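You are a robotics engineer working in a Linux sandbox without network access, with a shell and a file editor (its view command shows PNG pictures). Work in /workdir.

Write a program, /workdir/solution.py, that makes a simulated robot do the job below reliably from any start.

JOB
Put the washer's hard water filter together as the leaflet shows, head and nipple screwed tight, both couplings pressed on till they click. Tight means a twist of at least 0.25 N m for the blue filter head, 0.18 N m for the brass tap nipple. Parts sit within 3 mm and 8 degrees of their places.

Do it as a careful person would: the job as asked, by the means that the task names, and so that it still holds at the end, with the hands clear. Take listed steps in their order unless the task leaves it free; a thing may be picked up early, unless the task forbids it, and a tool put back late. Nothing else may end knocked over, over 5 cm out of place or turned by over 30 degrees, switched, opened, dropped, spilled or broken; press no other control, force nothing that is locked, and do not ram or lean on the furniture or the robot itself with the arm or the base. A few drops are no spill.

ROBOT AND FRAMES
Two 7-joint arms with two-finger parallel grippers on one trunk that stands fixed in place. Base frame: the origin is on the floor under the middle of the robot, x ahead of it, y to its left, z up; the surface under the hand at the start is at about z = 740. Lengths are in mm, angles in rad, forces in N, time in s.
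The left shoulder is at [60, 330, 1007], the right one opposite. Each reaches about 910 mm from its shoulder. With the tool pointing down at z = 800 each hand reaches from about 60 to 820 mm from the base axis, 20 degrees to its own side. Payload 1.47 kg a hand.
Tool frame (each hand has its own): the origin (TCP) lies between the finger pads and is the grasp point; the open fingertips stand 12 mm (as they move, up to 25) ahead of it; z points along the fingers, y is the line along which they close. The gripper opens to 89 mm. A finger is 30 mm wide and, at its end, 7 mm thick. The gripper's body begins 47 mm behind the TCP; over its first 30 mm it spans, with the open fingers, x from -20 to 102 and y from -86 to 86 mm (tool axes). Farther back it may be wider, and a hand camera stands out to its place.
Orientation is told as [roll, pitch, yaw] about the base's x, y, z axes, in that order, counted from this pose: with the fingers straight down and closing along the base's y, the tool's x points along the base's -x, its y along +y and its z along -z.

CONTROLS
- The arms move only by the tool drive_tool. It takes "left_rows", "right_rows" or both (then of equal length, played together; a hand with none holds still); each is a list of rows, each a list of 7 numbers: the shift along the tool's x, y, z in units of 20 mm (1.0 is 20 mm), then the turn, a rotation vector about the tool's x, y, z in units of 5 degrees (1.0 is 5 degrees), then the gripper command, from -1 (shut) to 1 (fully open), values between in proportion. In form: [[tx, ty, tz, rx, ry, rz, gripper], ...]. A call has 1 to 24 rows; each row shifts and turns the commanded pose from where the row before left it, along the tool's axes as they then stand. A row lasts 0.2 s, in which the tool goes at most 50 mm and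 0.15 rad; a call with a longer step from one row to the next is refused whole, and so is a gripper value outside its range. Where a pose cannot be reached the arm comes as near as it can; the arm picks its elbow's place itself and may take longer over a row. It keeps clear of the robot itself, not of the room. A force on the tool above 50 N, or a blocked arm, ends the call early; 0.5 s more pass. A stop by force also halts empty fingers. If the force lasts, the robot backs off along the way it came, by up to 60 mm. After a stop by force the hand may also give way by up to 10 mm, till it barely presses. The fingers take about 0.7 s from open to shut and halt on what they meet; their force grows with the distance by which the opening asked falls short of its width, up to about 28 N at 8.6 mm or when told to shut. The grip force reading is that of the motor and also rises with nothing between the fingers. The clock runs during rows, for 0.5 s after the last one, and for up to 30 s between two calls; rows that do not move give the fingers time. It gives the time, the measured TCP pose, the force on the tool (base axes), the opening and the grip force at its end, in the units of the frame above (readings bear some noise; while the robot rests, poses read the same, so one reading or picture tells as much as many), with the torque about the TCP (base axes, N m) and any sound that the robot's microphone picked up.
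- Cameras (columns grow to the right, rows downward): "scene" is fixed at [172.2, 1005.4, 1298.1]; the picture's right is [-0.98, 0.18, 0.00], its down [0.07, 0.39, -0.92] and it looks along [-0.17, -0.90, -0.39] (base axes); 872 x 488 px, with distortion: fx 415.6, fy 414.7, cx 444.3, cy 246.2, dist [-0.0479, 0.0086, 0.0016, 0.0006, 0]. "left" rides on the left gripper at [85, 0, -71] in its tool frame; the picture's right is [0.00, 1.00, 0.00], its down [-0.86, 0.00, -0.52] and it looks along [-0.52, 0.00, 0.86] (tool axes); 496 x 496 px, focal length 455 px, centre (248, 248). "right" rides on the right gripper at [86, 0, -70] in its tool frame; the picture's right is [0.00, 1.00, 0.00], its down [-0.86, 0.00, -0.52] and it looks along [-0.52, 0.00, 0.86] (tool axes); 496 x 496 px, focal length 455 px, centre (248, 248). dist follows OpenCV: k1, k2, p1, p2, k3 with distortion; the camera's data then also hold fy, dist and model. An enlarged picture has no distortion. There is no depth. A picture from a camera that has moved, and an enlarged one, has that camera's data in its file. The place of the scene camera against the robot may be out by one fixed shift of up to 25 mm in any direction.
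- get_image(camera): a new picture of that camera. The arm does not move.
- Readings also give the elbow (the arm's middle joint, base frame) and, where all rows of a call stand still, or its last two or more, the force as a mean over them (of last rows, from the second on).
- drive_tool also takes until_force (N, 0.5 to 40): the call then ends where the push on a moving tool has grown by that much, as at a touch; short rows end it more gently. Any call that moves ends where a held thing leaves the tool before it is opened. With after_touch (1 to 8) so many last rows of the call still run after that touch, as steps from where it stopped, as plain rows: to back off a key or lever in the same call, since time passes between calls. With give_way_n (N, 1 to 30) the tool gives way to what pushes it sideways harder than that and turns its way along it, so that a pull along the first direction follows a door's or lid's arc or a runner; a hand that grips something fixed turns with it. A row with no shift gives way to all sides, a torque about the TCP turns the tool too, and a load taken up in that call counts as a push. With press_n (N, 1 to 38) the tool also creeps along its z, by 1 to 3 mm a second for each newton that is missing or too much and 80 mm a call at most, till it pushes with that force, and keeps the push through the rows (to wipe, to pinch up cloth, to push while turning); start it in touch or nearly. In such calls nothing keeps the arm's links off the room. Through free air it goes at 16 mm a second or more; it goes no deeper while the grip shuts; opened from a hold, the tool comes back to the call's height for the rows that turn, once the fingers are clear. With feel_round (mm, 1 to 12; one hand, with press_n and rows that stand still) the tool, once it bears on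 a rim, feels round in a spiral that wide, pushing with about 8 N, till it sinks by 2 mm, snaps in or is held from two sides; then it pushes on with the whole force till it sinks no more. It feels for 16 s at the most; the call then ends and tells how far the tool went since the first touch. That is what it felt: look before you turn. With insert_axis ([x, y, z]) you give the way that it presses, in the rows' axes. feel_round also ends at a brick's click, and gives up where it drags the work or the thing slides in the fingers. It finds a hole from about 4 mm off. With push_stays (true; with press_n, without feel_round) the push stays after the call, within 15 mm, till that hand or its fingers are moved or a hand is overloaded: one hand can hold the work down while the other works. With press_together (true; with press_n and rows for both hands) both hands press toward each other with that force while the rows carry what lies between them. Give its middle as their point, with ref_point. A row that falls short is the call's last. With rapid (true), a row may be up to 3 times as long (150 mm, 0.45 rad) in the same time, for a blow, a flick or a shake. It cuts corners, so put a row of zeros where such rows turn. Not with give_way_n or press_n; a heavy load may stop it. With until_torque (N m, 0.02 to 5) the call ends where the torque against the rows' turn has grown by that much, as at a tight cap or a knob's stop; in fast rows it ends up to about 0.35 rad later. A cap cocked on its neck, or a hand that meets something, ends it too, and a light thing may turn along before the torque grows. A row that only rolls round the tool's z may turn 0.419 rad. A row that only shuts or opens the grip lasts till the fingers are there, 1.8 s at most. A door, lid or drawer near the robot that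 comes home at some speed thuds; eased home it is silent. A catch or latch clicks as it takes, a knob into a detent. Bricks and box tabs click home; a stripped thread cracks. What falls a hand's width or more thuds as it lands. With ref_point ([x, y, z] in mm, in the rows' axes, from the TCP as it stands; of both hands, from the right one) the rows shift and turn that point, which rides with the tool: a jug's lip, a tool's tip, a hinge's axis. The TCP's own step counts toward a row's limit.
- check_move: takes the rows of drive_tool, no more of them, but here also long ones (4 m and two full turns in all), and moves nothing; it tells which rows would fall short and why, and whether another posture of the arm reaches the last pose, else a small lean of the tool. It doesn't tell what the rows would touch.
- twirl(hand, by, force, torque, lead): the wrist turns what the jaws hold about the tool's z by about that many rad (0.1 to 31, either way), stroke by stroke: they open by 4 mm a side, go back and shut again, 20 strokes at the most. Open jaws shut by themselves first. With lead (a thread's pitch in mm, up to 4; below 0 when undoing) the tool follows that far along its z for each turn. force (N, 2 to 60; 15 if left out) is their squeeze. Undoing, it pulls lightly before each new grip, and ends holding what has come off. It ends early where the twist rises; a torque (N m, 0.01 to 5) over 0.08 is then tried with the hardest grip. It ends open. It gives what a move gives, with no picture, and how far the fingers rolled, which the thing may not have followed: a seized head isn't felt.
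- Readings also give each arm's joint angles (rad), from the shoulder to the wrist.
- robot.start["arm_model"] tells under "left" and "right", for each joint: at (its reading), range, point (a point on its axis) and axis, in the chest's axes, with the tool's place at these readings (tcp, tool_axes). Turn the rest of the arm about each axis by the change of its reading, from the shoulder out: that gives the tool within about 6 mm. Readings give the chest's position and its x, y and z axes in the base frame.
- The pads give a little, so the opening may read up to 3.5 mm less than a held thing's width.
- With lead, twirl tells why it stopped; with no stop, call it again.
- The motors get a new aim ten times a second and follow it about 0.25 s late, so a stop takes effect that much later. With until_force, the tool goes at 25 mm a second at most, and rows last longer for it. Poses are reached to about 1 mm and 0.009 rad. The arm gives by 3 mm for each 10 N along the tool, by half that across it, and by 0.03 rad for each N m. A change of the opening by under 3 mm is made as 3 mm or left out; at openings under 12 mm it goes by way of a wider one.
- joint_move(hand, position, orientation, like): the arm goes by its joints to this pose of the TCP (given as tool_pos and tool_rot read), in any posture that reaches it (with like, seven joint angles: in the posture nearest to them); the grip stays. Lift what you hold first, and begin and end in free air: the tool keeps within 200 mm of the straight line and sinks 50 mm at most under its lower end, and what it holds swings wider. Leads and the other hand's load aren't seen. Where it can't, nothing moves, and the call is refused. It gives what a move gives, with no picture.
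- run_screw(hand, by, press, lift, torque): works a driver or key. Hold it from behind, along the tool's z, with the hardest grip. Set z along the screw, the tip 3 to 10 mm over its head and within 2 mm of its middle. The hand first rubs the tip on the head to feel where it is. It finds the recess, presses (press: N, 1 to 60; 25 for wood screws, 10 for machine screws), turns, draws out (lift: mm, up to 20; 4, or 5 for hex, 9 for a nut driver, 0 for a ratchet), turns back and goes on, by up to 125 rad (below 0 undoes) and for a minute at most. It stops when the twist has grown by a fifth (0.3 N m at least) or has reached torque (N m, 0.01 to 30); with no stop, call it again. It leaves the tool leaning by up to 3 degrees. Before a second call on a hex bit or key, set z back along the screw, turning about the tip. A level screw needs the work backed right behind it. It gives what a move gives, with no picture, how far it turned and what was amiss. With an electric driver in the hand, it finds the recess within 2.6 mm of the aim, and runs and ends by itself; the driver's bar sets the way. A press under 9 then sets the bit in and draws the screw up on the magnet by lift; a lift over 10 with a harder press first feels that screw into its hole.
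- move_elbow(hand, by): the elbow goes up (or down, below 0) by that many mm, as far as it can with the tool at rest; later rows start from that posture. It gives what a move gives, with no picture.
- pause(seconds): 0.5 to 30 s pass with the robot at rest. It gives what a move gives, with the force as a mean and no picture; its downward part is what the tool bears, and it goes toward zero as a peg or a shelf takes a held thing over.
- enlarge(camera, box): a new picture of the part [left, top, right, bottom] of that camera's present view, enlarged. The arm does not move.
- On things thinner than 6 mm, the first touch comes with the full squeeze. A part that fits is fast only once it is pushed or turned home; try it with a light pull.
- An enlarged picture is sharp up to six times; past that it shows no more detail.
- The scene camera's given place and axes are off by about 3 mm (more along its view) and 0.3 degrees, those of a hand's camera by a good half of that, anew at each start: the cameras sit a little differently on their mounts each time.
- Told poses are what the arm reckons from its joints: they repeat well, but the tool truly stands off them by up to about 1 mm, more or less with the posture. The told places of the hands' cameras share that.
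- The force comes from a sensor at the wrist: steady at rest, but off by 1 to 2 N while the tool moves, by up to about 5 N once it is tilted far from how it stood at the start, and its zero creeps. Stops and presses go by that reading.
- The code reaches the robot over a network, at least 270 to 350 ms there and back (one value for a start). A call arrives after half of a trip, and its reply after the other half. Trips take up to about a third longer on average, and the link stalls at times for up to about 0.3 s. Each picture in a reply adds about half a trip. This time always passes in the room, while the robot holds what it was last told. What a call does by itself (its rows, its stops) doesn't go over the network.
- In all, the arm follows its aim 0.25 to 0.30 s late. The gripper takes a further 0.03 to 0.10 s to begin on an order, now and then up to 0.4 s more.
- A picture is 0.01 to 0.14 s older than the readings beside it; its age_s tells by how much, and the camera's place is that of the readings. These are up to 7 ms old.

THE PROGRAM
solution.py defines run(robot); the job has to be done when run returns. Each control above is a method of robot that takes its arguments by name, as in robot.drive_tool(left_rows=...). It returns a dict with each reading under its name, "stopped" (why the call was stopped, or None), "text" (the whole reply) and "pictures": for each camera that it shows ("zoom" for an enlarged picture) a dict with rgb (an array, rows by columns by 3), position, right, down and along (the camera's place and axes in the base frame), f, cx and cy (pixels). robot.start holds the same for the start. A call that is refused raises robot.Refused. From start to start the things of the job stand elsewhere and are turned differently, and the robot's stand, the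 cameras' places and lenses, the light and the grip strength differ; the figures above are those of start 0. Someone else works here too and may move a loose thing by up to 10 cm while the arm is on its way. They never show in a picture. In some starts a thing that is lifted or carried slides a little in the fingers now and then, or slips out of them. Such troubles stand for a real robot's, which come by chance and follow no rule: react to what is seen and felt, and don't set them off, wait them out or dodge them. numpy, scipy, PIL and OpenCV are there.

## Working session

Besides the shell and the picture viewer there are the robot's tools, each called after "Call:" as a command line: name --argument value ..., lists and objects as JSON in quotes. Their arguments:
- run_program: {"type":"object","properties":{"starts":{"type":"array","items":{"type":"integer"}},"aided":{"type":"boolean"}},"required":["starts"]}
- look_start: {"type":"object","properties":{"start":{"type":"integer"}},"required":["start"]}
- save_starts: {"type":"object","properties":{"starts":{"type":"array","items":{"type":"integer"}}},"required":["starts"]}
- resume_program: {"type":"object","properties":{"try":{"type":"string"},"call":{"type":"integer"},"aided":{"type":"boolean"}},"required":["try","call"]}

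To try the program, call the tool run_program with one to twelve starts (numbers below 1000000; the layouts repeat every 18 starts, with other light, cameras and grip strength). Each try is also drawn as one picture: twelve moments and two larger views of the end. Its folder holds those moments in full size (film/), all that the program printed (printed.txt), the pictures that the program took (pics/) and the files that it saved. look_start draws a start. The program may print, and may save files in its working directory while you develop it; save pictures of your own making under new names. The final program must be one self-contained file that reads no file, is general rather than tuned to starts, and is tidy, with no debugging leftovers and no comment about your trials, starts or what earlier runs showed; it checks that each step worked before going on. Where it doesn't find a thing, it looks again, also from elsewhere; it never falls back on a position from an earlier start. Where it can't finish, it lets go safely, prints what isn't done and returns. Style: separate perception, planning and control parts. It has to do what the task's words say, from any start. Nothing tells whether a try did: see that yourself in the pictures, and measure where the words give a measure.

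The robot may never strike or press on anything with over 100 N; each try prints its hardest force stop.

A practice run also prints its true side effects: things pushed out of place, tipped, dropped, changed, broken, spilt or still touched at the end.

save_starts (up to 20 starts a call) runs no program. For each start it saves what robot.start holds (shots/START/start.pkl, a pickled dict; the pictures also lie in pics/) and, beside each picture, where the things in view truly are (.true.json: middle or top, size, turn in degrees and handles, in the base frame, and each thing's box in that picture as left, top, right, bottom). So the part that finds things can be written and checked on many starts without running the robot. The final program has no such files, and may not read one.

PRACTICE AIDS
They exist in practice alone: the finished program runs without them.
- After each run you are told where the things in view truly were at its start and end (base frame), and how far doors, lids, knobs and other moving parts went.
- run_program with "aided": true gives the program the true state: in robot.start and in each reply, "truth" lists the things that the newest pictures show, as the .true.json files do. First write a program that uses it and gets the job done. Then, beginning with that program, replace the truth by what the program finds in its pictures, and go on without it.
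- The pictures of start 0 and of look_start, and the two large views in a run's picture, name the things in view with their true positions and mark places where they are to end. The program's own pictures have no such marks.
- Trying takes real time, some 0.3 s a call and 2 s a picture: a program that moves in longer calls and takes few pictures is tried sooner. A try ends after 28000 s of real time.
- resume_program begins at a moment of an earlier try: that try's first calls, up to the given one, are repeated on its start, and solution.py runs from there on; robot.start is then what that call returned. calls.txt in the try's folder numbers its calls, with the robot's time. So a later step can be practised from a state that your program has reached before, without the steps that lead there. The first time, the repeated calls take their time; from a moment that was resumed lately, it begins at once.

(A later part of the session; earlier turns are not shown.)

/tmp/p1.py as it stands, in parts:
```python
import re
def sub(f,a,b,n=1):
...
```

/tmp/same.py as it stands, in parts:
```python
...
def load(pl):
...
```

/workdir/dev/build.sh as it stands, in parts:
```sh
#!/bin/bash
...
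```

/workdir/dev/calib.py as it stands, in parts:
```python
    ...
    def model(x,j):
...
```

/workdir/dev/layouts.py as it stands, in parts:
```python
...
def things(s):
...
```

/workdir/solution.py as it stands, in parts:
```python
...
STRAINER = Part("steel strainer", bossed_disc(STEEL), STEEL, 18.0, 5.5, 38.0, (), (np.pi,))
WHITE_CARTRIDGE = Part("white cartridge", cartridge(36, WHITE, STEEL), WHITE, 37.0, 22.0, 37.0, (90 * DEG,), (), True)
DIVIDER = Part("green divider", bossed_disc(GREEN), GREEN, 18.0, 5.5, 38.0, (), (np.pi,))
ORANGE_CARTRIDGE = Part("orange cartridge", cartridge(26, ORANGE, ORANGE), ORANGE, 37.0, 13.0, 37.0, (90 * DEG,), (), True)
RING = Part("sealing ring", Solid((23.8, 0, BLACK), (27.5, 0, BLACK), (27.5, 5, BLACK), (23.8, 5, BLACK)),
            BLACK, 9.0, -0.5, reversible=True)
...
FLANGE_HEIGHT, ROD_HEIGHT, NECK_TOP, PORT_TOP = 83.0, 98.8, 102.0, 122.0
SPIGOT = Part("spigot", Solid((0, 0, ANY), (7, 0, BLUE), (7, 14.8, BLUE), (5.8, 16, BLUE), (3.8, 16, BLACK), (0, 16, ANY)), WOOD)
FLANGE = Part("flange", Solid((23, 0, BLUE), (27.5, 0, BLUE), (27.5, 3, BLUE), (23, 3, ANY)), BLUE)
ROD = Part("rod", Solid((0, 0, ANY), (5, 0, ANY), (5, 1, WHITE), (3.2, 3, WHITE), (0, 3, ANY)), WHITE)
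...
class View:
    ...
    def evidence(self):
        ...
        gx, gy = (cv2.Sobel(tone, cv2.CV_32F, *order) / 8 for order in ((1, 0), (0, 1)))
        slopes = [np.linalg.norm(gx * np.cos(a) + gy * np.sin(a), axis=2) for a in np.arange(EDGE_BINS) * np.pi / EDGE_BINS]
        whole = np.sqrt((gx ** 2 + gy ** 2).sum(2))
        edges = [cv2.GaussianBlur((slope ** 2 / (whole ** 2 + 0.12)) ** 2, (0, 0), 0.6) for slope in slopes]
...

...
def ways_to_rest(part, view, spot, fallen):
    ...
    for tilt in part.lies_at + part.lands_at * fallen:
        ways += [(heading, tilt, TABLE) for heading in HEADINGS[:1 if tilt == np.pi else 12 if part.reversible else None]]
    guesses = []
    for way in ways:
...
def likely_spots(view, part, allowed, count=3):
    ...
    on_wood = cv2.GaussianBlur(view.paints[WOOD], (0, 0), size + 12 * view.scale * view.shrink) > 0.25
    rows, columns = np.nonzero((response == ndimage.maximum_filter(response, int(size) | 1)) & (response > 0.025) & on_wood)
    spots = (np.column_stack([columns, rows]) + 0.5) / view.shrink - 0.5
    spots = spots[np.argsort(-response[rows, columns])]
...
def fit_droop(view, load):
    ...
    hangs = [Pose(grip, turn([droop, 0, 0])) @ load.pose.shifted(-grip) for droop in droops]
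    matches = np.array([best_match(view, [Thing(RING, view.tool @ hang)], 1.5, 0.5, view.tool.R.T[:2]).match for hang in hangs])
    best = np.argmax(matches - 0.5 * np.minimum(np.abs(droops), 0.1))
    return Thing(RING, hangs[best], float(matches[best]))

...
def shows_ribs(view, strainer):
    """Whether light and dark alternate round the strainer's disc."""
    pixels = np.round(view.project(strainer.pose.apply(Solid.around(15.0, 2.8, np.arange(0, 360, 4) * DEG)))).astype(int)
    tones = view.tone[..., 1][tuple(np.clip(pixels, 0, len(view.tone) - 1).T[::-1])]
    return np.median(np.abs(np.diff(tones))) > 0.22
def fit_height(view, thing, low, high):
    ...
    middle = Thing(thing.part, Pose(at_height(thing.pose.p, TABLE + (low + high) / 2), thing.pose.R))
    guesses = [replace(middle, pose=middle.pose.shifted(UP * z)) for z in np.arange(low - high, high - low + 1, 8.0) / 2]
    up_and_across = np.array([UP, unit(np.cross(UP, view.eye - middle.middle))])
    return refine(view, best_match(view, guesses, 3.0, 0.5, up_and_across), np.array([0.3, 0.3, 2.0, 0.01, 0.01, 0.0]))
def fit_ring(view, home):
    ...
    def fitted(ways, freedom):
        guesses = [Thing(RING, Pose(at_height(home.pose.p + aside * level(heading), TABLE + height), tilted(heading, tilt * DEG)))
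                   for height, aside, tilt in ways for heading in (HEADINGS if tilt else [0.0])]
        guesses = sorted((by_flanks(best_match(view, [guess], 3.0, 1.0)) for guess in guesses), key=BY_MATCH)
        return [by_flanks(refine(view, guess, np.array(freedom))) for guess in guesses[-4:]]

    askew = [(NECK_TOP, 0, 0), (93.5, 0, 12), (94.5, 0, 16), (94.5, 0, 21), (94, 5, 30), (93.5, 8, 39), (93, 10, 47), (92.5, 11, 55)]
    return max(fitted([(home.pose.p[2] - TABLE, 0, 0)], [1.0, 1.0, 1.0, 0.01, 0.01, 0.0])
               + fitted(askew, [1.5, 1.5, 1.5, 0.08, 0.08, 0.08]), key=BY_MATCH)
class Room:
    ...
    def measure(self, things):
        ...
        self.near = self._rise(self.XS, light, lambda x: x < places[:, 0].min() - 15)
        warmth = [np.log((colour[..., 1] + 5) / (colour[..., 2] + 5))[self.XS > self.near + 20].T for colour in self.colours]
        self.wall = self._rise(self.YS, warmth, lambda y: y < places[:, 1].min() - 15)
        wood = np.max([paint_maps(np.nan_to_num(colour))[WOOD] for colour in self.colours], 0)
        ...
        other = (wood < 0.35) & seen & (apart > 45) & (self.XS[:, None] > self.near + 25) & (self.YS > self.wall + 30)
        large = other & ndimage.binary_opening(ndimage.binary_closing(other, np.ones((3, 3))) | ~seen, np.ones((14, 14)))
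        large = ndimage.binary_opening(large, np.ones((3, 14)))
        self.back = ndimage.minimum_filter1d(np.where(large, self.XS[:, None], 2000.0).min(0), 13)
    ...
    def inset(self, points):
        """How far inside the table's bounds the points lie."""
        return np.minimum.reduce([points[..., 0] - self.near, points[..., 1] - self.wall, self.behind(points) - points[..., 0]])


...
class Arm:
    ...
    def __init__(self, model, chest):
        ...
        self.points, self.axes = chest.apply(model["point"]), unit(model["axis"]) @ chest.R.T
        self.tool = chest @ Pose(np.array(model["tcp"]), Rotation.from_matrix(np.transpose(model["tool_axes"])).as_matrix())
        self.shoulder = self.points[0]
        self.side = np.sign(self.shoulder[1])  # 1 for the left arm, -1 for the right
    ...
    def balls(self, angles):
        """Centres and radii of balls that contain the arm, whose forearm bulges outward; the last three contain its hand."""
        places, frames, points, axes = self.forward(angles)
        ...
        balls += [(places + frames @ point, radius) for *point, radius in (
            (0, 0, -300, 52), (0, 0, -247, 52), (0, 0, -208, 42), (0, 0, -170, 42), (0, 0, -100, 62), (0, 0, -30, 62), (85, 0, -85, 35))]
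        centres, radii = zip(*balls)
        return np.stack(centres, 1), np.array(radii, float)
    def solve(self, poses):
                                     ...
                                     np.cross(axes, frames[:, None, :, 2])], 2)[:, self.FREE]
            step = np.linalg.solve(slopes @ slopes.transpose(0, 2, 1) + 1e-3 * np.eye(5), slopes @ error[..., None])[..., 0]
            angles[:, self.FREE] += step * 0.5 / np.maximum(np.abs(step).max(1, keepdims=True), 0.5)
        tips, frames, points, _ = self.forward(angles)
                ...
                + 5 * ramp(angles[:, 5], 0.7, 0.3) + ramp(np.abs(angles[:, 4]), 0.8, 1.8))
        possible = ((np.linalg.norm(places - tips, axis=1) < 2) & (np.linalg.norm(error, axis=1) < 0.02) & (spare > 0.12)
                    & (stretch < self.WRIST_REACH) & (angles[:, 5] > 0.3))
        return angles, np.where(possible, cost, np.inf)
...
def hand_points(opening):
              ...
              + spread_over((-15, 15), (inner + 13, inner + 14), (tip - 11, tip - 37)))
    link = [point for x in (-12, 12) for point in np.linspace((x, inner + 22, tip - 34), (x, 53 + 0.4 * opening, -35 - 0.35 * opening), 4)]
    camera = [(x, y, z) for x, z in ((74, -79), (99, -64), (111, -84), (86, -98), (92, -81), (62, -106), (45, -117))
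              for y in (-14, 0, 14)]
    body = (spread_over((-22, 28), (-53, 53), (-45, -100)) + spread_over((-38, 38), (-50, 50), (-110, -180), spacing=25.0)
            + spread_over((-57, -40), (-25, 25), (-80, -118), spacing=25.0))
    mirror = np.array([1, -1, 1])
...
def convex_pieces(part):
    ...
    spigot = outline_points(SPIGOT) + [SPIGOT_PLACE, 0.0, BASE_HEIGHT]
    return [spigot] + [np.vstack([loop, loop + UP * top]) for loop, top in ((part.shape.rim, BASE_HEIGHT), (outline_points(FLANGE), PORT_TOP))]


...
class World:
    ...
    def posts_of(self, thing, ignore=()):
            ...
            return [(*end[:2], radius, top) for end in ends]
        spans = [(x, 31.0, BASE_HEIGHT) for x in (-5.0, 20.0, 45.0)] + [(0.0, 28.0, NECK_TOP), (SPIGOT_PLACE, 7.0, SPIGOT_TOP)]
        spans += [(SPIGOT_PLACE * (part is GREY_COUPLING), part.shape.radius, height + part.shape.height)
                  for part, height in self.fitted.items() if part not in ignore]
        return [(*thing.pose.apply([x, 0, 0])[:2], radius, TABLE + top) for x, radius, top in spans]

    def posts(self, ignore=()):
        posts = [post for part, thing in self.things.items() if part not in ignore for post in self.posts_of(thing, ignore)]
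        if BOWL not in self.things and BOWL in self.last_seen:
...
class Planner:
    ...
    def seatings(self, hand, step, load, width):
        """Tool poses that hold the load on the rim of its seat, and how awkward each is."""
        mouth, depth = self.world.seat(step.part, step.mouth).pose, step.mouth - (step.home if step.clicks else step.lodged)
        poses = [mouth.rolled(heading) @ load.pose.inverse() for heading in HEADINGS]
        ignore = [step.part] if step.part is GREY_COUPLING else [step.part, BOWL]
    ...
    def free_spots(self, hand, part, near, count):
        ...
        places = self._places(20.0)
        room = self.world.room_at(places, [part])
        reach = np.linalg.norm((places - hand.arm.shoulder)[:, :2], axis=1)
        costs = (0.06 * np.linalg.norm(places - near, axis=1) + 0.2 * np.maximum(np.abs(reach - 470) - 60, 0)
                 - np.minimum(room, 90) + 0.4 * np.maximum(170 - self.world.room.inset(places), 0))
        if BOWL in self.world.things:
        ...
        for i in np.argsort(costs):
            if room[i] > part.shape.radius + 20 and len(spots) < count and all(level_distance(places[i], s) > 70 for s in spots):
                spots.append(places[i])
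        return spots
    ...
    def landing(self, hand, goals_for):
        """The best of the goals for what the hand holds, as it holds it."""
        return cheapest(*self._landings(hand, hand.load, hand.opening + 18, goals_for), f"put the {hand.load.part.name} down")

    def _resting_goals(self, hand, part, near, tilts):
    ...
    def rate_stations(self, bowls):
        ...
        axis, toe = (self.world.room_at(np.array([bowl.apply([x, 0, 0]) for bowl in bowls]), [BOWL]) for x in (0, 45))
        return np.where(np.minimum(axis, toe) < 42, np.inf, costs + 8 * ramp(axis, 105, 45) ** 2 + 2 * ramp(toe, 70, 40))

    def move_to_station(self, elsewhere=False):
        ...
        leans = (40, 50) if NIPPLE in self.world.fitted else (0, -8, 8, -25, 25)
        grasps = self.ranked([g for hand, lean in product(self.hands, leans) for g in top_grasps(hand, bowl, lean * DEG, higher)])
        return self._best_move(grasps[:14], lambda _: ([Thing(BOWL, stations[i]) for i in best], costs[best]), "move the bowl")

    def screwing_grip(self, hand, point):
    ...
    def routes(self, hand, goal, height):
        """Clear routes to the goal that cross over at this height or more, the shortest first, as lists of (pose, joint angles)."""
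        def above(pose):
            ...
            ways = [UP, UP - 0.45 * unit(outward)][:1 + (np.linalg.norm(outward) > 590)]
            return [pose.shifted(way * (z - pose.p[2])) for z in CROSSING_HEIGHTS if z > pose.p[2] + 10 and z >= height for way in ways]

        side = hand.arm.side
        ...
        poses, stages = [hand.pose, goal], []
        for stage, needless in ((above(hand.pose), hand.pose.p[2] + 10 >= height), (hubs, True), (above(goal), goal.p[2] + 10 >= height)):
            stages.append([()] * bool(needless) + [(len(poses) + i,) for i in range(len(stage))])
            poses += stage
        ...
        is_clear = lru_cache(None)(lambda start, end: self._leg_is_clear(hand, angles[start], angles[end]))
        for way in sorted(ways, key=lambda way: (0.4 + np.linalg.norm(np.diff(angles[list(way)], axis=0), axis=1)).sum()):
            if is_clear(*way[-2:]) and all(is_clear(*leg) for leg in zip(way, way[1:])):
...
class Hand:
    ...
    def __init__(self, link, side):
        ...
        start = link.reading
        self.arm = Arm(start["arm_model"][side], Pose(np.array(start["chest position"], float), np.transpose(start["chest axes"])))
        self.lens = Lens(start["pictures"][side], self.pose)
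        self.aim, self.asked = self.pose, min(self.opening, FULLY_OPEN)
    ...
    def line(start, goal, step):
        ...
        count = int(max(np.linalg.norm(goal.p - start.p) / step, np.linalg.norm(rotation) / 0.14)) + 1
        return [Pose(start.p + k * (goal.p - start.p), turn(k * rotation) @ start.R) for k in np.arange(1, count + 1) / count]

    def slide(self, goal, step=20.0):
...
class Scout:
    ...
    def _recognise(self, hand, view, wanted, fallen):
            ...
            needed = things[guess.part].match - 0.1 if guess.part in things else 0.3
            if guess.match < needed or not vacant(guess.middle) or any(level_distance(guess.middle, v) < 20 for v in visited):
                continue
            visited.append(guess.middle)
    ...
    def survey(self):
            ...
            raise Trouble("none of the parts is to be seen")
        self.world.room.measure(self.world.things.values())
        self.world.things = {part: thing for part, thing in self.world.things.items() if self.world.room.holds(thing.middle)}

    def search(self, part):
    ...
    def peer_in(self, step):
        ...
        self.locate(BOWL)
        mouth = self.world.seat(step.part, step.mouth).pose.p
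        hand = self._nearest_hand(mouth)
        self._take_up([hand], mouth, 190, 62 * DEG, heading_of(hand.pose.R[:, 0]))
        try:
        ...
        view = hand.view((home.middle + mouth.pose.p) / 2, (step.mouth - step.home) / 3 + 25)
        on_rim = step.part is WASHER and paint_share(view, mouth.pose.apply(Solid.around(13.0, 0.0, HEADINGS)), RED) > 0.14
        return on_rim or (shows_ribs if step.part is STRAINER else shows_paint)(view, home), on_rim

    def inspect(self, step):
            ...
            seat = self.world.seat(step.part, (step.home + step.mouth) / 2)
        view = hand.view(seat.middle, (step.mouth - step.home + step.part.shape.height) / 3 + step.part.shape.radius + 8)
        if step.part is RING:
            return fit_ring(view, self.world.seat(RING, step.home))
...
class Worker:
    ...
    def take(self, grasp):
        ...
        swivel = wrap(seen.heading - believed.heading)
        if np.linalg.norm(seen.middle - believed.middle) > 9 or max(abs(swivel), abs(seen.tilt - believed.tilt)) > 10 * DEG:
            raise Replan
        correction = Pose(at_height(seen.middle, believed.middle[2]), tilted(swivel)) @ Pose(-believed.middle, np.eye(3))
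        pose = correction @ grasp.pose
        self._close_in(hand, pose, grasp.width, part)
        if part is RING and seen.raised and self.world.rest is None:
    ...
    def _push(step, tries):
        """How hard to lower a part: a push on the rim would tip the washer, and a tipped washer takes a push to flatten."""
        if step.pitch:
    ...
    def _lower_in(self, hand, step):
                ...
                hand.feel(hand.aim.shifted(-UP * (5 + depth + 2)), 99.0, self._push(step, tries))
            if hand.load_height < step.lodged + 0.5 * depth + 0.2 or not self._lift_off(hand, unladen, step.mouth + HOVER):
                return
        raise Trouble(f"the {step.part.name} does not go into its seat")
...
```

```bash
cd /workdir; cat > /tmp/p10.py <<'E'
exec(open('/tmp/p1.py').read())
sub(P,'ORANGE_CARTRIDGE = Part("orange cartridge", cartridge(26, ORANGE, ORANGE), ORANGE, 37.0, 13.0, 37.0, (90 * DEG,), (), True)',
 'ORANGE_CARTRIDGE = Part("orange cartridge", cartridge(26, ORANGE, ORANGE), ORANGE, 37.0, 13.0, 37.0, (90 * DEG,),\n                        reversible=True)')
sub(P,'WHITE, 37.0, 22.0, 37.0, (90 * DEG,), (), True)','WHITE, 37.0, 22.0, 37.0, (90 * DEG,),\n                       reversible=True)')
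sub(P,'(5.8, 16, BLUE), (3.8, 16, BLACK), (0, 16, ANY)), WOOD)','(5.8, 16, BLUE), (3.8, 16, BLACK),\n                              (0, 16, ANY)), WOOD)')
sub(V,'''        slopes = [np.linalg.norm(gx * np.cos(a) + gy * np.sin(a), axis=2) for a in np.arange(EDGE_BINS) * np.pi / EDGE_BINS]
''','''        directions = np.arange(EDGE_BINS) * np.pi / EDGE_BINS
        slopes = [np.linalg.norm(gx * np.cos(a) + gy * np.sin(a), axis=2) for a in directions]
''')
sub(V,'''        ways += [(heading, tilt, TABLE) for heading in HEADINGS[:1 if tilt == np.pi else 12 if part.reversible else None]]
''','''        distinct = 1 if tilt == np.pi else len(HEADINGS) // (1 + part.reversible)
        ways += [(heading, tilt, TABLE) for heading in HEADINGS[:distinct]]
''')
sub(V,'''    rows, columns = np.nonzero((response == ndimage.maximum_filter(response, int(size) | 1)) & (response > 0.025) & on_wood)
''','''    peak = response == ndimage.maximum_filter(response, int(size) | 1)
    rows, columns = np.nonzero(peak & (response > 0.025) & on_wood)
''')
sub(V,'''    matches = np.array([best_match(view, [Thing(RING, view.tool @ hang)], 1.5, 0.5, view.tool.R.T[:2]).match for hang in hangs])
''','''    matches = np.array([best_match(view, [Thing(RING, view.tool @ hang)], 1.5, 0.5, view.tool.R.T[:2]).match
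                        for hang in hangs])
''')
sub(V,'''    pixels = np.round(view.project(strainer.pose.apply(Solid.around(15.0, 2.8, np.arange(0, 360, 4) * DEG)))).astype(int)
''','''    circle = strainer.pose.apply(Solid.around(15.0, 2.8, np.arange(0, 360, 4) * DEG))
    pixels = np.round(view.project(circle)).astype(int)
''')
sub(V,'''    guesses = [replace(middle, pose=middle.pose.shifted(UP * z)) for z in np.arange(low - high, high - low + 1, 8.0) / 2]
''','''    rises = np.arange(low - high, high - low + 1, 8.0) / 2
    guesses = [replace(middle, pose=middle.pose.shifted(UP * rise)) for rise in rises]
''')
sub(V,'''        guesses = [Thing(RING, Pose(at_height(home.pose.p + aside * level(heading), TABLE + height), tilted(heading, tilt * DEG)))
                   for height, aside, tilt in ways for heading in (HEADINGS if tilt else [0.0])]
        guesses = sorted((by_flanks(best_match(view, [guess], 3.0, 1.0)) for guess in guesses), key=BY_MATCH)
''','''        poses = [Pose(at_height(home.pose.p + aside * level(heading), TABLE + height), tilted(heading, tilt * DEG))
                 for height, aside, tilt in ways for heading in (HEADINGS if tilt else [0.0])]
        guesses = sorted((by_flanks(best_match(view, [Thing(RING, pose)], 3.0, 1.0)) for pose in poses), key=BY_MATCH)
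''')
sub(V,'(94.5, 0, 21), (94, 5, 30),','(94.5, 0, 21),\n             (94, 5, 30),')
sub(V,'''[self.XS > self.near + 20].T for colour in self.colours]''','''[self.XS > self.near + 20].T\n                  for colour in self.colours]''')
sub(V,'''        large = other & ndimage.binary_opening(ndimage.binary_closing(other, np.ones((3, 3))) | ~seen, np.ones((14, 14)))
''','''        solid = ndimage.binary_closing(other, np.ones((3, 3))) | ~seen
        large = other & ndimage.binary_opening(solid, np.ones((14, 14)))
''')
sub(V,'''        return np.minimum.reduce([points[..., 0] - self.near, points[..., 1] - self.wall, self.behind(points) - points[..., 0]])
''','''        x, y = points[..., 0], points[..., 1]
        return np.minimum.reduce([x - self.near, y - self.wall, self.behind(points) - x])
''')
sub(L,'''        self.tool = chest @ Pose(np.array(model["tcp"]), Rotation.from_matrix(np.transpose(model["tool_axes"])).as_matrix())
''','''        frame = Rotation.from_matrix(np.transpose(model["tool_axes"])).as_matrix()
        self.tool = chest @ Pose(np.array(model["tcp"]), frame)
''')
sub(L,'"""Centres and radii of balls that contain the arm, whose forearm bulges outward; the last three contain its hand."""','"""Centres and radii of balls round the arm, whose forearm bulges outward; the last three are its hand."""')
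sub(L,'(0, 0, -170, 42), (0, 0, -100, 62),','(0, 0, -170, 42),\n            (0, 0, -100, 62),')
sub(L,'''            step = np.linalg.solve(slopes @ slopes.transpose(0, 2, 1) + 1e-3 * np.eye(5), slopes @ error[..., None])[..., 0]
''','''            damped = slopes @ slopes.transpose(0, 2, 1) + 1e-3 * np.eye(5)
            step = np.linalg.solve(damped, slopes @ error[..., None])[..., 0]
''')
sub(L,''' < 0.02) & (spare > 0.12)
                    & (stretch''',''' < 0.02)
                    & (spare > 0.12) & (stretch''')
sub(L,'''    link = [point for x in (-12, 12) for point in np.linspace(''','''    link = [point for x in (-12, 12)
            for point in np.linspace(''')
sub(L,'''(-45, -100)) + spread_over((-38''','''(-45, -100))
            + spread_over((-38''')
sub(L,'''    return [spigot] + [np.vstack([loop, loop + UP * top]) for loop, top in ((part.shape.rim, BASE_HEIGHT), (outline_points(FLANGE), PORT_TOP))]
''','''    prisms = (part.shape.rim, BASE_HEIGHT), (outline_points(FLANGE), PORT_TOP)
    return [spigot] + [np.vstack([loop, loop + UP * top]) for loop, top in prisms]
''')
sub(L,'''(-5.0, 20.0, 45.0)] + [(0.0, 28.0''','''(-5.0, 20.0, 45.0)]
        spans += [(0.0, 28.0''')
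sub(L,'''if part not in ignore for post in self.posts_of(thing, ignore)]''','''if part not in ignore
                 for post in self.posts_of(thing, ignore)]''')
sub(L,'''        mouth, depth = self.world.seat(step.part, step.mouth).pose, step.mouth - (step.home if step.clicks else step.lodged)
''','''        mouth = self.world.seat(step.part, step.mouth).pose
        depth = step.mouth - (step.home if step.clicks else step.lodged)
''')
sub(L,'''            if room[i] > part.shape.radius + 20 and len(spots) < count and all(level_distance(places[i], s) > 70 for s in spots):
''','''            wanted = room[i] > part.shape.radius + 20 and len(spots) < count
            if wanted and all(level_distance(places[i], spot) > 70 for spot in spots):
''')
sub(L,'''        return cheapest(*self._landings(hand, hand.load, hand.opening + 18, goals_for), f"put the {hand.load.part.name} down")
''','''        goals, costs = self._landings(hand, hand.load, hand.opening + 18, goals_for)
        return cheapest(goals, costs, f"put the {hand.load.part.name} down")
''')
sub(L,'''        return np.where(np.minimum(axis, toe) < 42, np.inf, costs + 8 * ramp(axis, 105, 45) ** 2 + 2 * ramp(toe, 70, 40))
''','''        costs += 8 * ramp(axis, 105, 45) ** 2 + 2 * ramp(toe, 70, 40)
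        return np.where(np.minimum(axis, toe) < 42, np.inf, costs)
''')
sub(L,'''        grasps = self.ranked([g for hand, lean in product(self.hands, leans) for g in top_grasps(hand, bowl, lean * DEG, higher)])
        return self._best_move(grasps[:14], lambda _: ([Thing(BOWL, stations[i]) for i in best], costs[best]), "move the bowl")
''','''        grasps = self.ranked([grasp for hand, lean in product(self.hands, leans)
                              for grasp in top_grasps(hand, bowl, lean * DEG, higher)])
        goals = [Thing(BOWL, stations[i]) for i in best]
        return self._best_move(grasps[:14], lambda _: (goals, costs[best]), "move the bowl")
''')
sub(L,'"""Clear routes to the goal that cross over at this height or more, the shortest first, as lists of (pose, joint angles)."""','"""Clear routes that cross over at this height or more, the shortest first, as lists of (pose, angles)."""')
sub(L,'''            return [pose.shifted(way * (z - pose.p[2])) for z in CROSSING_HEIGHTS if z > pose.p[2] + 10 and z >= height for way in ways]
''','''            rises = [z - pose.p[2] for z in CROSSING_HEIGHTS if z > pose.p[2] + 10 and z >= height]
            return [pose.shifted(way * rise) for rise in rises for way in ways]

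        def length(way):
            return (0.4 + np.linalg.norm(np.diff(angles[list(way)], axis=0), axis=1)).sum()
''')
sub(L,'key=lambda way: (0.4 + np.linalg.norm(np.diff(angles[list(way)], axis=0), axis=1)).sum()):','key=length):')
sub(L,'''(hubs, True), (above(goal),''','''(hubs, True),
                                (above(goal),''')
sub(C,'''        self.arm = Arm(start["arm_model"][side], Pose(np.array(start["chest position"], float), np.transpose(start["chest axes"])))
''','''        chest = Pose(np.array(start["chest position"], float), np.transpose(start["chest axes"]))
        self.arm = Arm(start["arm_model"][side], chest)
''')
sub(C,'''        return [Pose(start.p + k * (goal.p - start.p), turn(k * rotation) @ start.R) for k in np.arange(1, count + 1) / count]
''','''        shares = np.arange(1, count + 1) / count
        return [Pose(start.p + share * (goal.p - start.p), turn(share * rotation) @ start.R) for share in shares]
''')
sub(C,'''            if guess.match < needed or not vacant(guess.middle) or any(level_distance(guess.middle, v) < 20 for v in visited):
''','''            looked_at = any(level_distance(guess.middle, place) < 20 for place in visited)
            if guess.match < needed or looked_at or not vacant(guess.middle):
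''')
sub(C,'''        self.world.room.measure(self.world.things.values())
        self.world.things = {part: thing for part, thing in self.world.things.items() if self.world.room.holds(thing.middle)}
''','''        room = self.world.room
        room.measure(self.world.things.values())
        self.world.things = {part: thing for part, thing in self.world.things.items() if room.holds(thing.middle)}
''')
sub(C,'''        on_rim = step.part is WASHER and paint_share(view, mouth.pose.apply(Solid.around(13.0, 0.0, HEADINGS)), RED) > 0.14
''','''        rim = mouth.pose.apply(Solid.around(13.0, 0.0, HEADINGS))
        on_rim = step.part is WASHER and paint_share(view, rim, RED) > 0.14
''')
sub(C,'''        view = hand.view(seat.middle, (step.mouth - step.home + step.part.shape.height) / 3 + step.part.shape.radius + 8)
''','''        shape = step.part.shape
        view = hand.view(seat.middle, (step.mouth - step.home + shape.height) / 3 + shape.radius + 8)
''')
sub(C,'''        if np.linalg.norm(seen.middle - believed.middle) > 9 or max(abs(swivel), abs(seen.tilt - believed.tilt)) > 10 * DEG:
            raise Replan
        correction = Pose(at_height(seen.middle, believed.middle[2]), tilted(swivel)) @ Pose(-believed.middle, np.eye(3))
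        pose = correction @ grasp.pose
''','''        turned = max(abs(swivel), abs(seen.tilt - believed.tilt))
        if np.linalg.norm(seen.middle - believed.middle) > 9 or turned > 10 * DEG:
            raise Replan
        pose = Pose(at_height(seen.middle, believed.middle[2]), tilted(swivel)) @ grasp.pose.shifted(-believed.middle)
''')
sub(C,'"""How hard to lower a part: a push on the rim would tip the washer, and a tipped washer takes a push to flatten."""','"""How hard to lower a part: a push on the rim would tip the washer; a tipped one takes a push to flatten."""')
sub(C,'''            if hand.load_height < step.lodged + 0.5 * depth + 0.2 or not self._lift_off(hand, unladen, step.mouth + HOVER):
''','''            sunk = hand.load_height < step.lodged + 0.5 * depth + 0.2
            if sunk or not self._lift_off(hand, unladen, step.mouth + HOVER):
''')
E
python3 /tmp/p10.py && dev/build.sh && awk 'length>120 {print NR": "length": "$0}' solution.py; grep -n "#" solution.py | grep -v "====" | cut -c1-150; cat dev/fake.py | head -50
```

```text
2360 solution.py
20:# Geometry
131:# The parts
179:        self.belly = self.corners[self.corners[:, 0] == self.radius, 1].mean()  # the height at which it is widest
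274:    width: float = 0.0  # between the fingers when it is taken upright
275:    tips: float = 0.0  # height of the fingertips over its origin in that grip
276:    girth: float = 0.0  # between the fingers when it is taken lying
277:    lies_at: tuple = ()  # tilts at which it can rest on its side
278:    lands_at: tuple = ()  # tilts at which it can rest on its top, as after a fall
306:RING_WALL = 23.4  # from the ring's middle to the middle of a grip on its wall
356:    mouth: float  # where it meets the rim of its seat
357:    lodged: float  # how far the hand can lower it without force
359:    pitch: float = 0.0  # of its thread
360:    twist: float = 0.0  # N m to tighten it with
420:# Perception
424:USUAL_BRIGHTNESS = 128.0  # of the wood in a picture
479:    PLACE = np.array([85.15, 0.0, -70.15])  # in the tool frame
484:        self.offsets = []  # of the camera's told places from where the tool's readings put it
941:# Planning
946:STANDOFF = 75.0  # how far back along its fingers a hand waits before it closes in
947:HOVER = 62.0  # how far over its seat a held part waits
951:ARM_GAP_WORTH = 4.0  # the elbow is always near the wall, so a small gap there counts as much as a wide one at the hand
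967:        self.side = np.sign(self.shoulder[1])  # 1 for the left arm, -1 for the right
1071:    fitted: dict = field(default_factory=dict)  # the height of each fitted part's origin
1072:    fast: set = field(default_factory=set)  # the parts that were felt to get tight or heard to click
1074:    uneven: list = field(default_factory=list)  # posts round places where nothing more is to be set down
1075:    rest: np.ndarray = None  # where the ring's wooden rest stands
1076:    station: np.ndarray = None  # where the bowl was found to be well placed
1271:        self.dead_ends = []  # hands and poses that have not worked
1333:    # Fitting parts
1373:    # Moving things about on the table
1454:    # The bowl's station
1502:    # Looking and travelling
1563:# Control
1567:TOUCH, PROD, NUDGE, PRESS = 3.5, 8.0, 12.0, 38.0  # N
1568:BOWL_WEIGHT = 2.4  # N, with what is in it
1569:SNUG = 3.6  # how far the ring is drawn back against the neck
1570:SIGHT_BIAS = 0.7  # a held part sits this much nearer the camera than it seems to, against a seat farther off
2199:# The job
"""kinematic dry run of the job's planning, with true places in place of pictures"""
import pickle,sys,json,glob,time
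for f in sorted(glob.glob('/workdir/src/[0-5]_*.py')): exec(compile(open(f).read(),f,'exec'))
np.set_printoptions(precision=0,suppress=True,linewidth=200)
TN={'steel strainer':STRAINER,'white pleated cartridge':WHITE_CARTRIDGE,'green divider':DIVIDER,'orange descaler cartridge':ORANGE_CARTRIDGE,'black sealing ring':RING,'blue filter head':HEAD,'red screen washer':WASHER,'brass tap nipple':NIPPLE,'yellow hose coupling':YELLOW_COUPLING,'grey hose coupling':GREY_COUPLING,'clear filter bowl':BOWL}
ROOMS=pickle.load(open('/workdir/dev/rooms.pkl','rb'))
def truth(l):
    T={}
    for f in glob.glob(f'/workdir/shots/{l}/pics/*.true.json'):
        for t in json.load(open(f))['things']: T[t['name']]=t
    for d in glob.glob('/workdir/runs/016_*'):
        if int(d[-2:])%18==l:
            for t in json.load(open(d+'/truth.json')): T.update(t)
    return T
class Fake:
    class Refused(Exception): pass
    def __init__(s,l):
        s.start=pickle.load(open(f'/workdir/shots/{l}/start.pkl','rb')); s.r=dict(s.start); s.n=0
    def put(s,side,pose,q):
        s.r=dict(s.r); s.r[side+'_tool_pos']=pose.p; s.r[side+'_tool_rot']=Rotation.from_matrix(pose.R@TOOL_DOWN).as_euler('xyz'); s.r[side+'_joint angles']=q; s.r['stopped']=None; s.r['text']='click'; return s.r
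    def joint_move(s,hand,position,orientation,like):
        s.n+=1; return s.put(hand,Pose(np.array(position),Rotation.from_euler('xyz',orientation).as_matrix()@TOOL_DOWN),like)
    def pause(s,**k): return s.r
    def twirl(s,**k): s.r=dict(s.r,text='rose to the torque'); return s.r
    def drive_tool(s,**k):
        side='left' if 'left_rows' in k else 'right'; h=s.hands[side=='right']; p=h.aim
        for r in k[side+'_rows']:
            assert np.linalg.norm(r[:3])*20<=50 and np.linalg.norm(r[3:6])*5*DEG<=.15
            p=p@Pose(np.array(r[:3])*20,turn(np.array(r[3:6])*5*DEG))
        q,c=h.arm.solve([p])
        if not np.isfinite(c[0]): print('   unreachable row',side,p.p)
        w=(r[6]+1)*44.5; o=s.r[side+'_opening']; s.put(side,p,q[0])
        s.r[side+'_opening']=max(w,s.w.get(side,0)) if w<o else w
        if 'until_torque' in k: s.r['stopped']='torque'
        return s.r
def dry(l,seed,verbose=False,jitter=0):
    rng=np.random.default_rng(seed); rob=Fake(l); job=Job(rob); rob.hands=job.planner.hands; rob.w={}; W=job.world; notes=[]
    def survey():
        for x,y,h in Scout.SURVEY: job.scout._view_from(np.array([x,y,TABLE]),560,66*DEG,h*DEG)
        for n,t in truth(l).items():
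            if n in TN:
                p=TN[n]; c=np.array(t['centre'])
                W.things[p]=resting(p,c-20*level(t['yaw']*DEG),t['yaw']*DEG,0) if p is BOWL else resting(p,c,rng.uniform(-np.pi,np.pi)*(t['tilt']>30),t['tilt']*DEG,753. if p is RING else TABLE)
        P=np.array([t.middle for t in W.things.values()]); r=W.room
        r.near,r.wall,r.back,r.clutter=ROOMS.get(l,(P[:,0].min()-45,P[:,1].min()-70,r.back*0+P[:,0].max()+55,[]))
        for p in list(W.things):
            if jitter and p is not RING and rng.random()<jitter:
                for _ in range(50):
                    d=level(rng.uniform(0,7))*rng.uniform(30,100); t=W.things[p]
                    if W.room_at((t.middle+d)[None],[p])[0]>(70 if p is BOWL else 40) and min(level_distance(t.middle+d,h.arm.shoulder) for h in rob.hands)<700: W.things[p]=replace(t,pose=t.pose.shifted(d)); break
```

```bash
cd /workdir; (python3 dev/fake.py "range(0,18,2)" 3 > /tmp/f1.txt 2>&1 & python3 dev/fake.py "range(1,18,2)" 3 > /tmp/f2.txt 2>&1; wait); cat /tmp/f1.txt /tmp/f2.txt | cut -c1-150 | tail -40; dev/build.sh; cp solution.py bak/solution_clean_b.py; rm -rf bak/src_053; cp -r src bak/src_053; md5sum solution.py
```

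```text
0 OK  15s jm91 st[520.  60.]75 bowl:r0/5 stee:l0/0 whit:r0/4 gree:l6/6 oran:r0/1 seal:l0/0 head:r0/0 scre:r0/1 tap:r25/12 tap:r0/2 yell:r35/4 yell:r0/
2 OK  13s jm85 st[440. 120.]75 bowl:r0/5 stee:r0/1 whit:r0/1 gree:r0/1 oran:l0/0 seal:l0/0 head:r0/0 scre:l0/0 tap:r60/5 tap:l0/0 yell:r35/4 yell:r0/2
   Trying again: no clear way for the left hand. | Trying again: no clear way for the left hand. | The filter is put together. | 
4 OK  10s jm80 st[540.  60.]75 bowl:r0/7 stee:r0/0 whit:r0/2 gree:r0/0 oran:r0/3 seal:r0/0 head:r0/3 scre:r0/0 tap:r30/2 tap:r0/0 yell:l0/3 yell:l30/4
6 OK  16s jm89 st[480.  40.]75 bowl:r0/5 stee:l0/1 whit:r0/0 gree:l0/1 oran:l0/0 seal:l0/3 head:r0/0 scre:l0/1 tap:r50/4 tap:r0/1 yell:r20/3 yell:r30/
8 OK  15s jm87 st[ 500. -120.]75 bowl:l0/5 stee:r0/0 whit:r0/0 gree:r0/2 oran:r0/0 seal:l0/0 head:r0/0 scre:r0/2 tap:r50/4 tap:r0/0 yell:r20/5 yell:r5
10 OK  16s jm95 st[ 440. -140.]75 bowl:l0/9 stee:r0/0 whit:l0/1 gree:l0/2 oran:l0/0 seal:r0/0 head:r0/0 scre:r0/0 tap:r30/9 tap:r0/0 yell:r30/3 yell:r
12 OK  13s jm88 st[440. 140.]75 bowl:r0/6 stee:l0/0 whit:r0/0 gree:l0/1 oran:r0/1 seal:l0/0 head:r0/3 scre:r6/5 tap:r20/4 tap:r55/3 tap:r0/2 yell:r30/
14 OK  9s jm86 st[440.  80.]75 bowl:l0/4 stee:r0/4 whit:l0/2 gree:l0/1 oran:l0/0 seal:l0/0 head:r0/0 scre:r0/1 tap:r55/4 tap:l0/0 yell:r50/5 yell:r0/2
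16 OK  9s jm89 st[340. 180.]75 bowl:r0/6 stee:l6/4 whit:r0/1 gree:l0/3 oran:l0/1 seal:r0/0 head:l0/2 scre:r12/6 tap:r30/6 tap:r45/3 tap:l0/0 yell:r35/
1 OK  9s jm81 st[420. -40.]75 bowl:l0/3 stee:r0/0 whit:l0/2 gree:r6/5 oran:r0/0 seal:l0/0 head:l0/1 scre:r0/0 tap:r50/10 tap:r0/2 yell:r55/4 yell:r0/2
3 OK  12s jm88 st[360.  20.]75 bowl:r0/8 stee:r0/2 whit:r0/0 gree:r0/1 oran:l0/1 seal:l0/0 head:l0/2 scre:r0/3 tap:r40/7 tap:r0/1 yell:r35/4 yell:r0/2
5 OK  10s jm85 st[520.  20.]75 bowl:r0/7 stee:l0/0 whit:l0/2 gree:l0/1 oran:l0/0 seal:r10/8 head:r0/1 scre:r0/3 tap:r40/8 tap:r0/0 yell:r30/5 yell:r0/
7 OK  10s jm91 st[440. -60.]75 bowl:r0/5 stee:l0/1 whit:l0/0 gree:r0/1 oran:r0/0 seal:l0/4 head:r0/0 scre:l0/4 tap:r55/5 tap:r0/0 yell:r30/3 yell:r0/1
9 OK  10s jm86 st[380. 180.]75 bowl:r0/8 stee:r0/2 whit:l0/1 gree:r0/3 oran:l0/0 seal:l0/0 head:r0/0 scre:r0/1 tap:l25/4 tap:l0/1 yell:r35/4 yell:l0/0
11 OK  9s jm86 st[420.  40.]75 bowl:r0/7 stee:l12/10 whit:r0/1 gree:l0/1 oran:l0/0 seal:l0/0 head:r0/2 scre:r12/7 tap:r35/3 tap:r0/3 yell:r50/8 yell:l
13 OK  10s jm89 st[400. 120.]75 bowl:r0/5 stee:l0/0 whit:r0/0 gree:r0/3 oran:r12/6 seal:l0/0 head:l0/1 scre:r0/1 tap:r20/4 tap:r55/3 tap:l0/0 yell:r0/
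15 OK  9s jm83 st[440.  80.]75 bowl:r0/4 stee:l0/1 whit:l0/1 gree:l0/2 oran:r0/0 seal:l0/0 head:l0/1 scre:r0/5 tap:r25/11 tap:r0/1 yell:r50/4 yell:r0/
17 OK  10s jm87 st[440. -40.]75 bowl:l0/3 stee:l0/2 whit:r0/0 gree:r0/0 oran:r0/1 seal:l0/0 head:r6/5 scre:r0/1 tap:r30/10 tap:r0/3 yell:l30/5 yell:r0
2360 solution.py
a1488529cf5864fe58e0b67b3627ae03  solution.py
```

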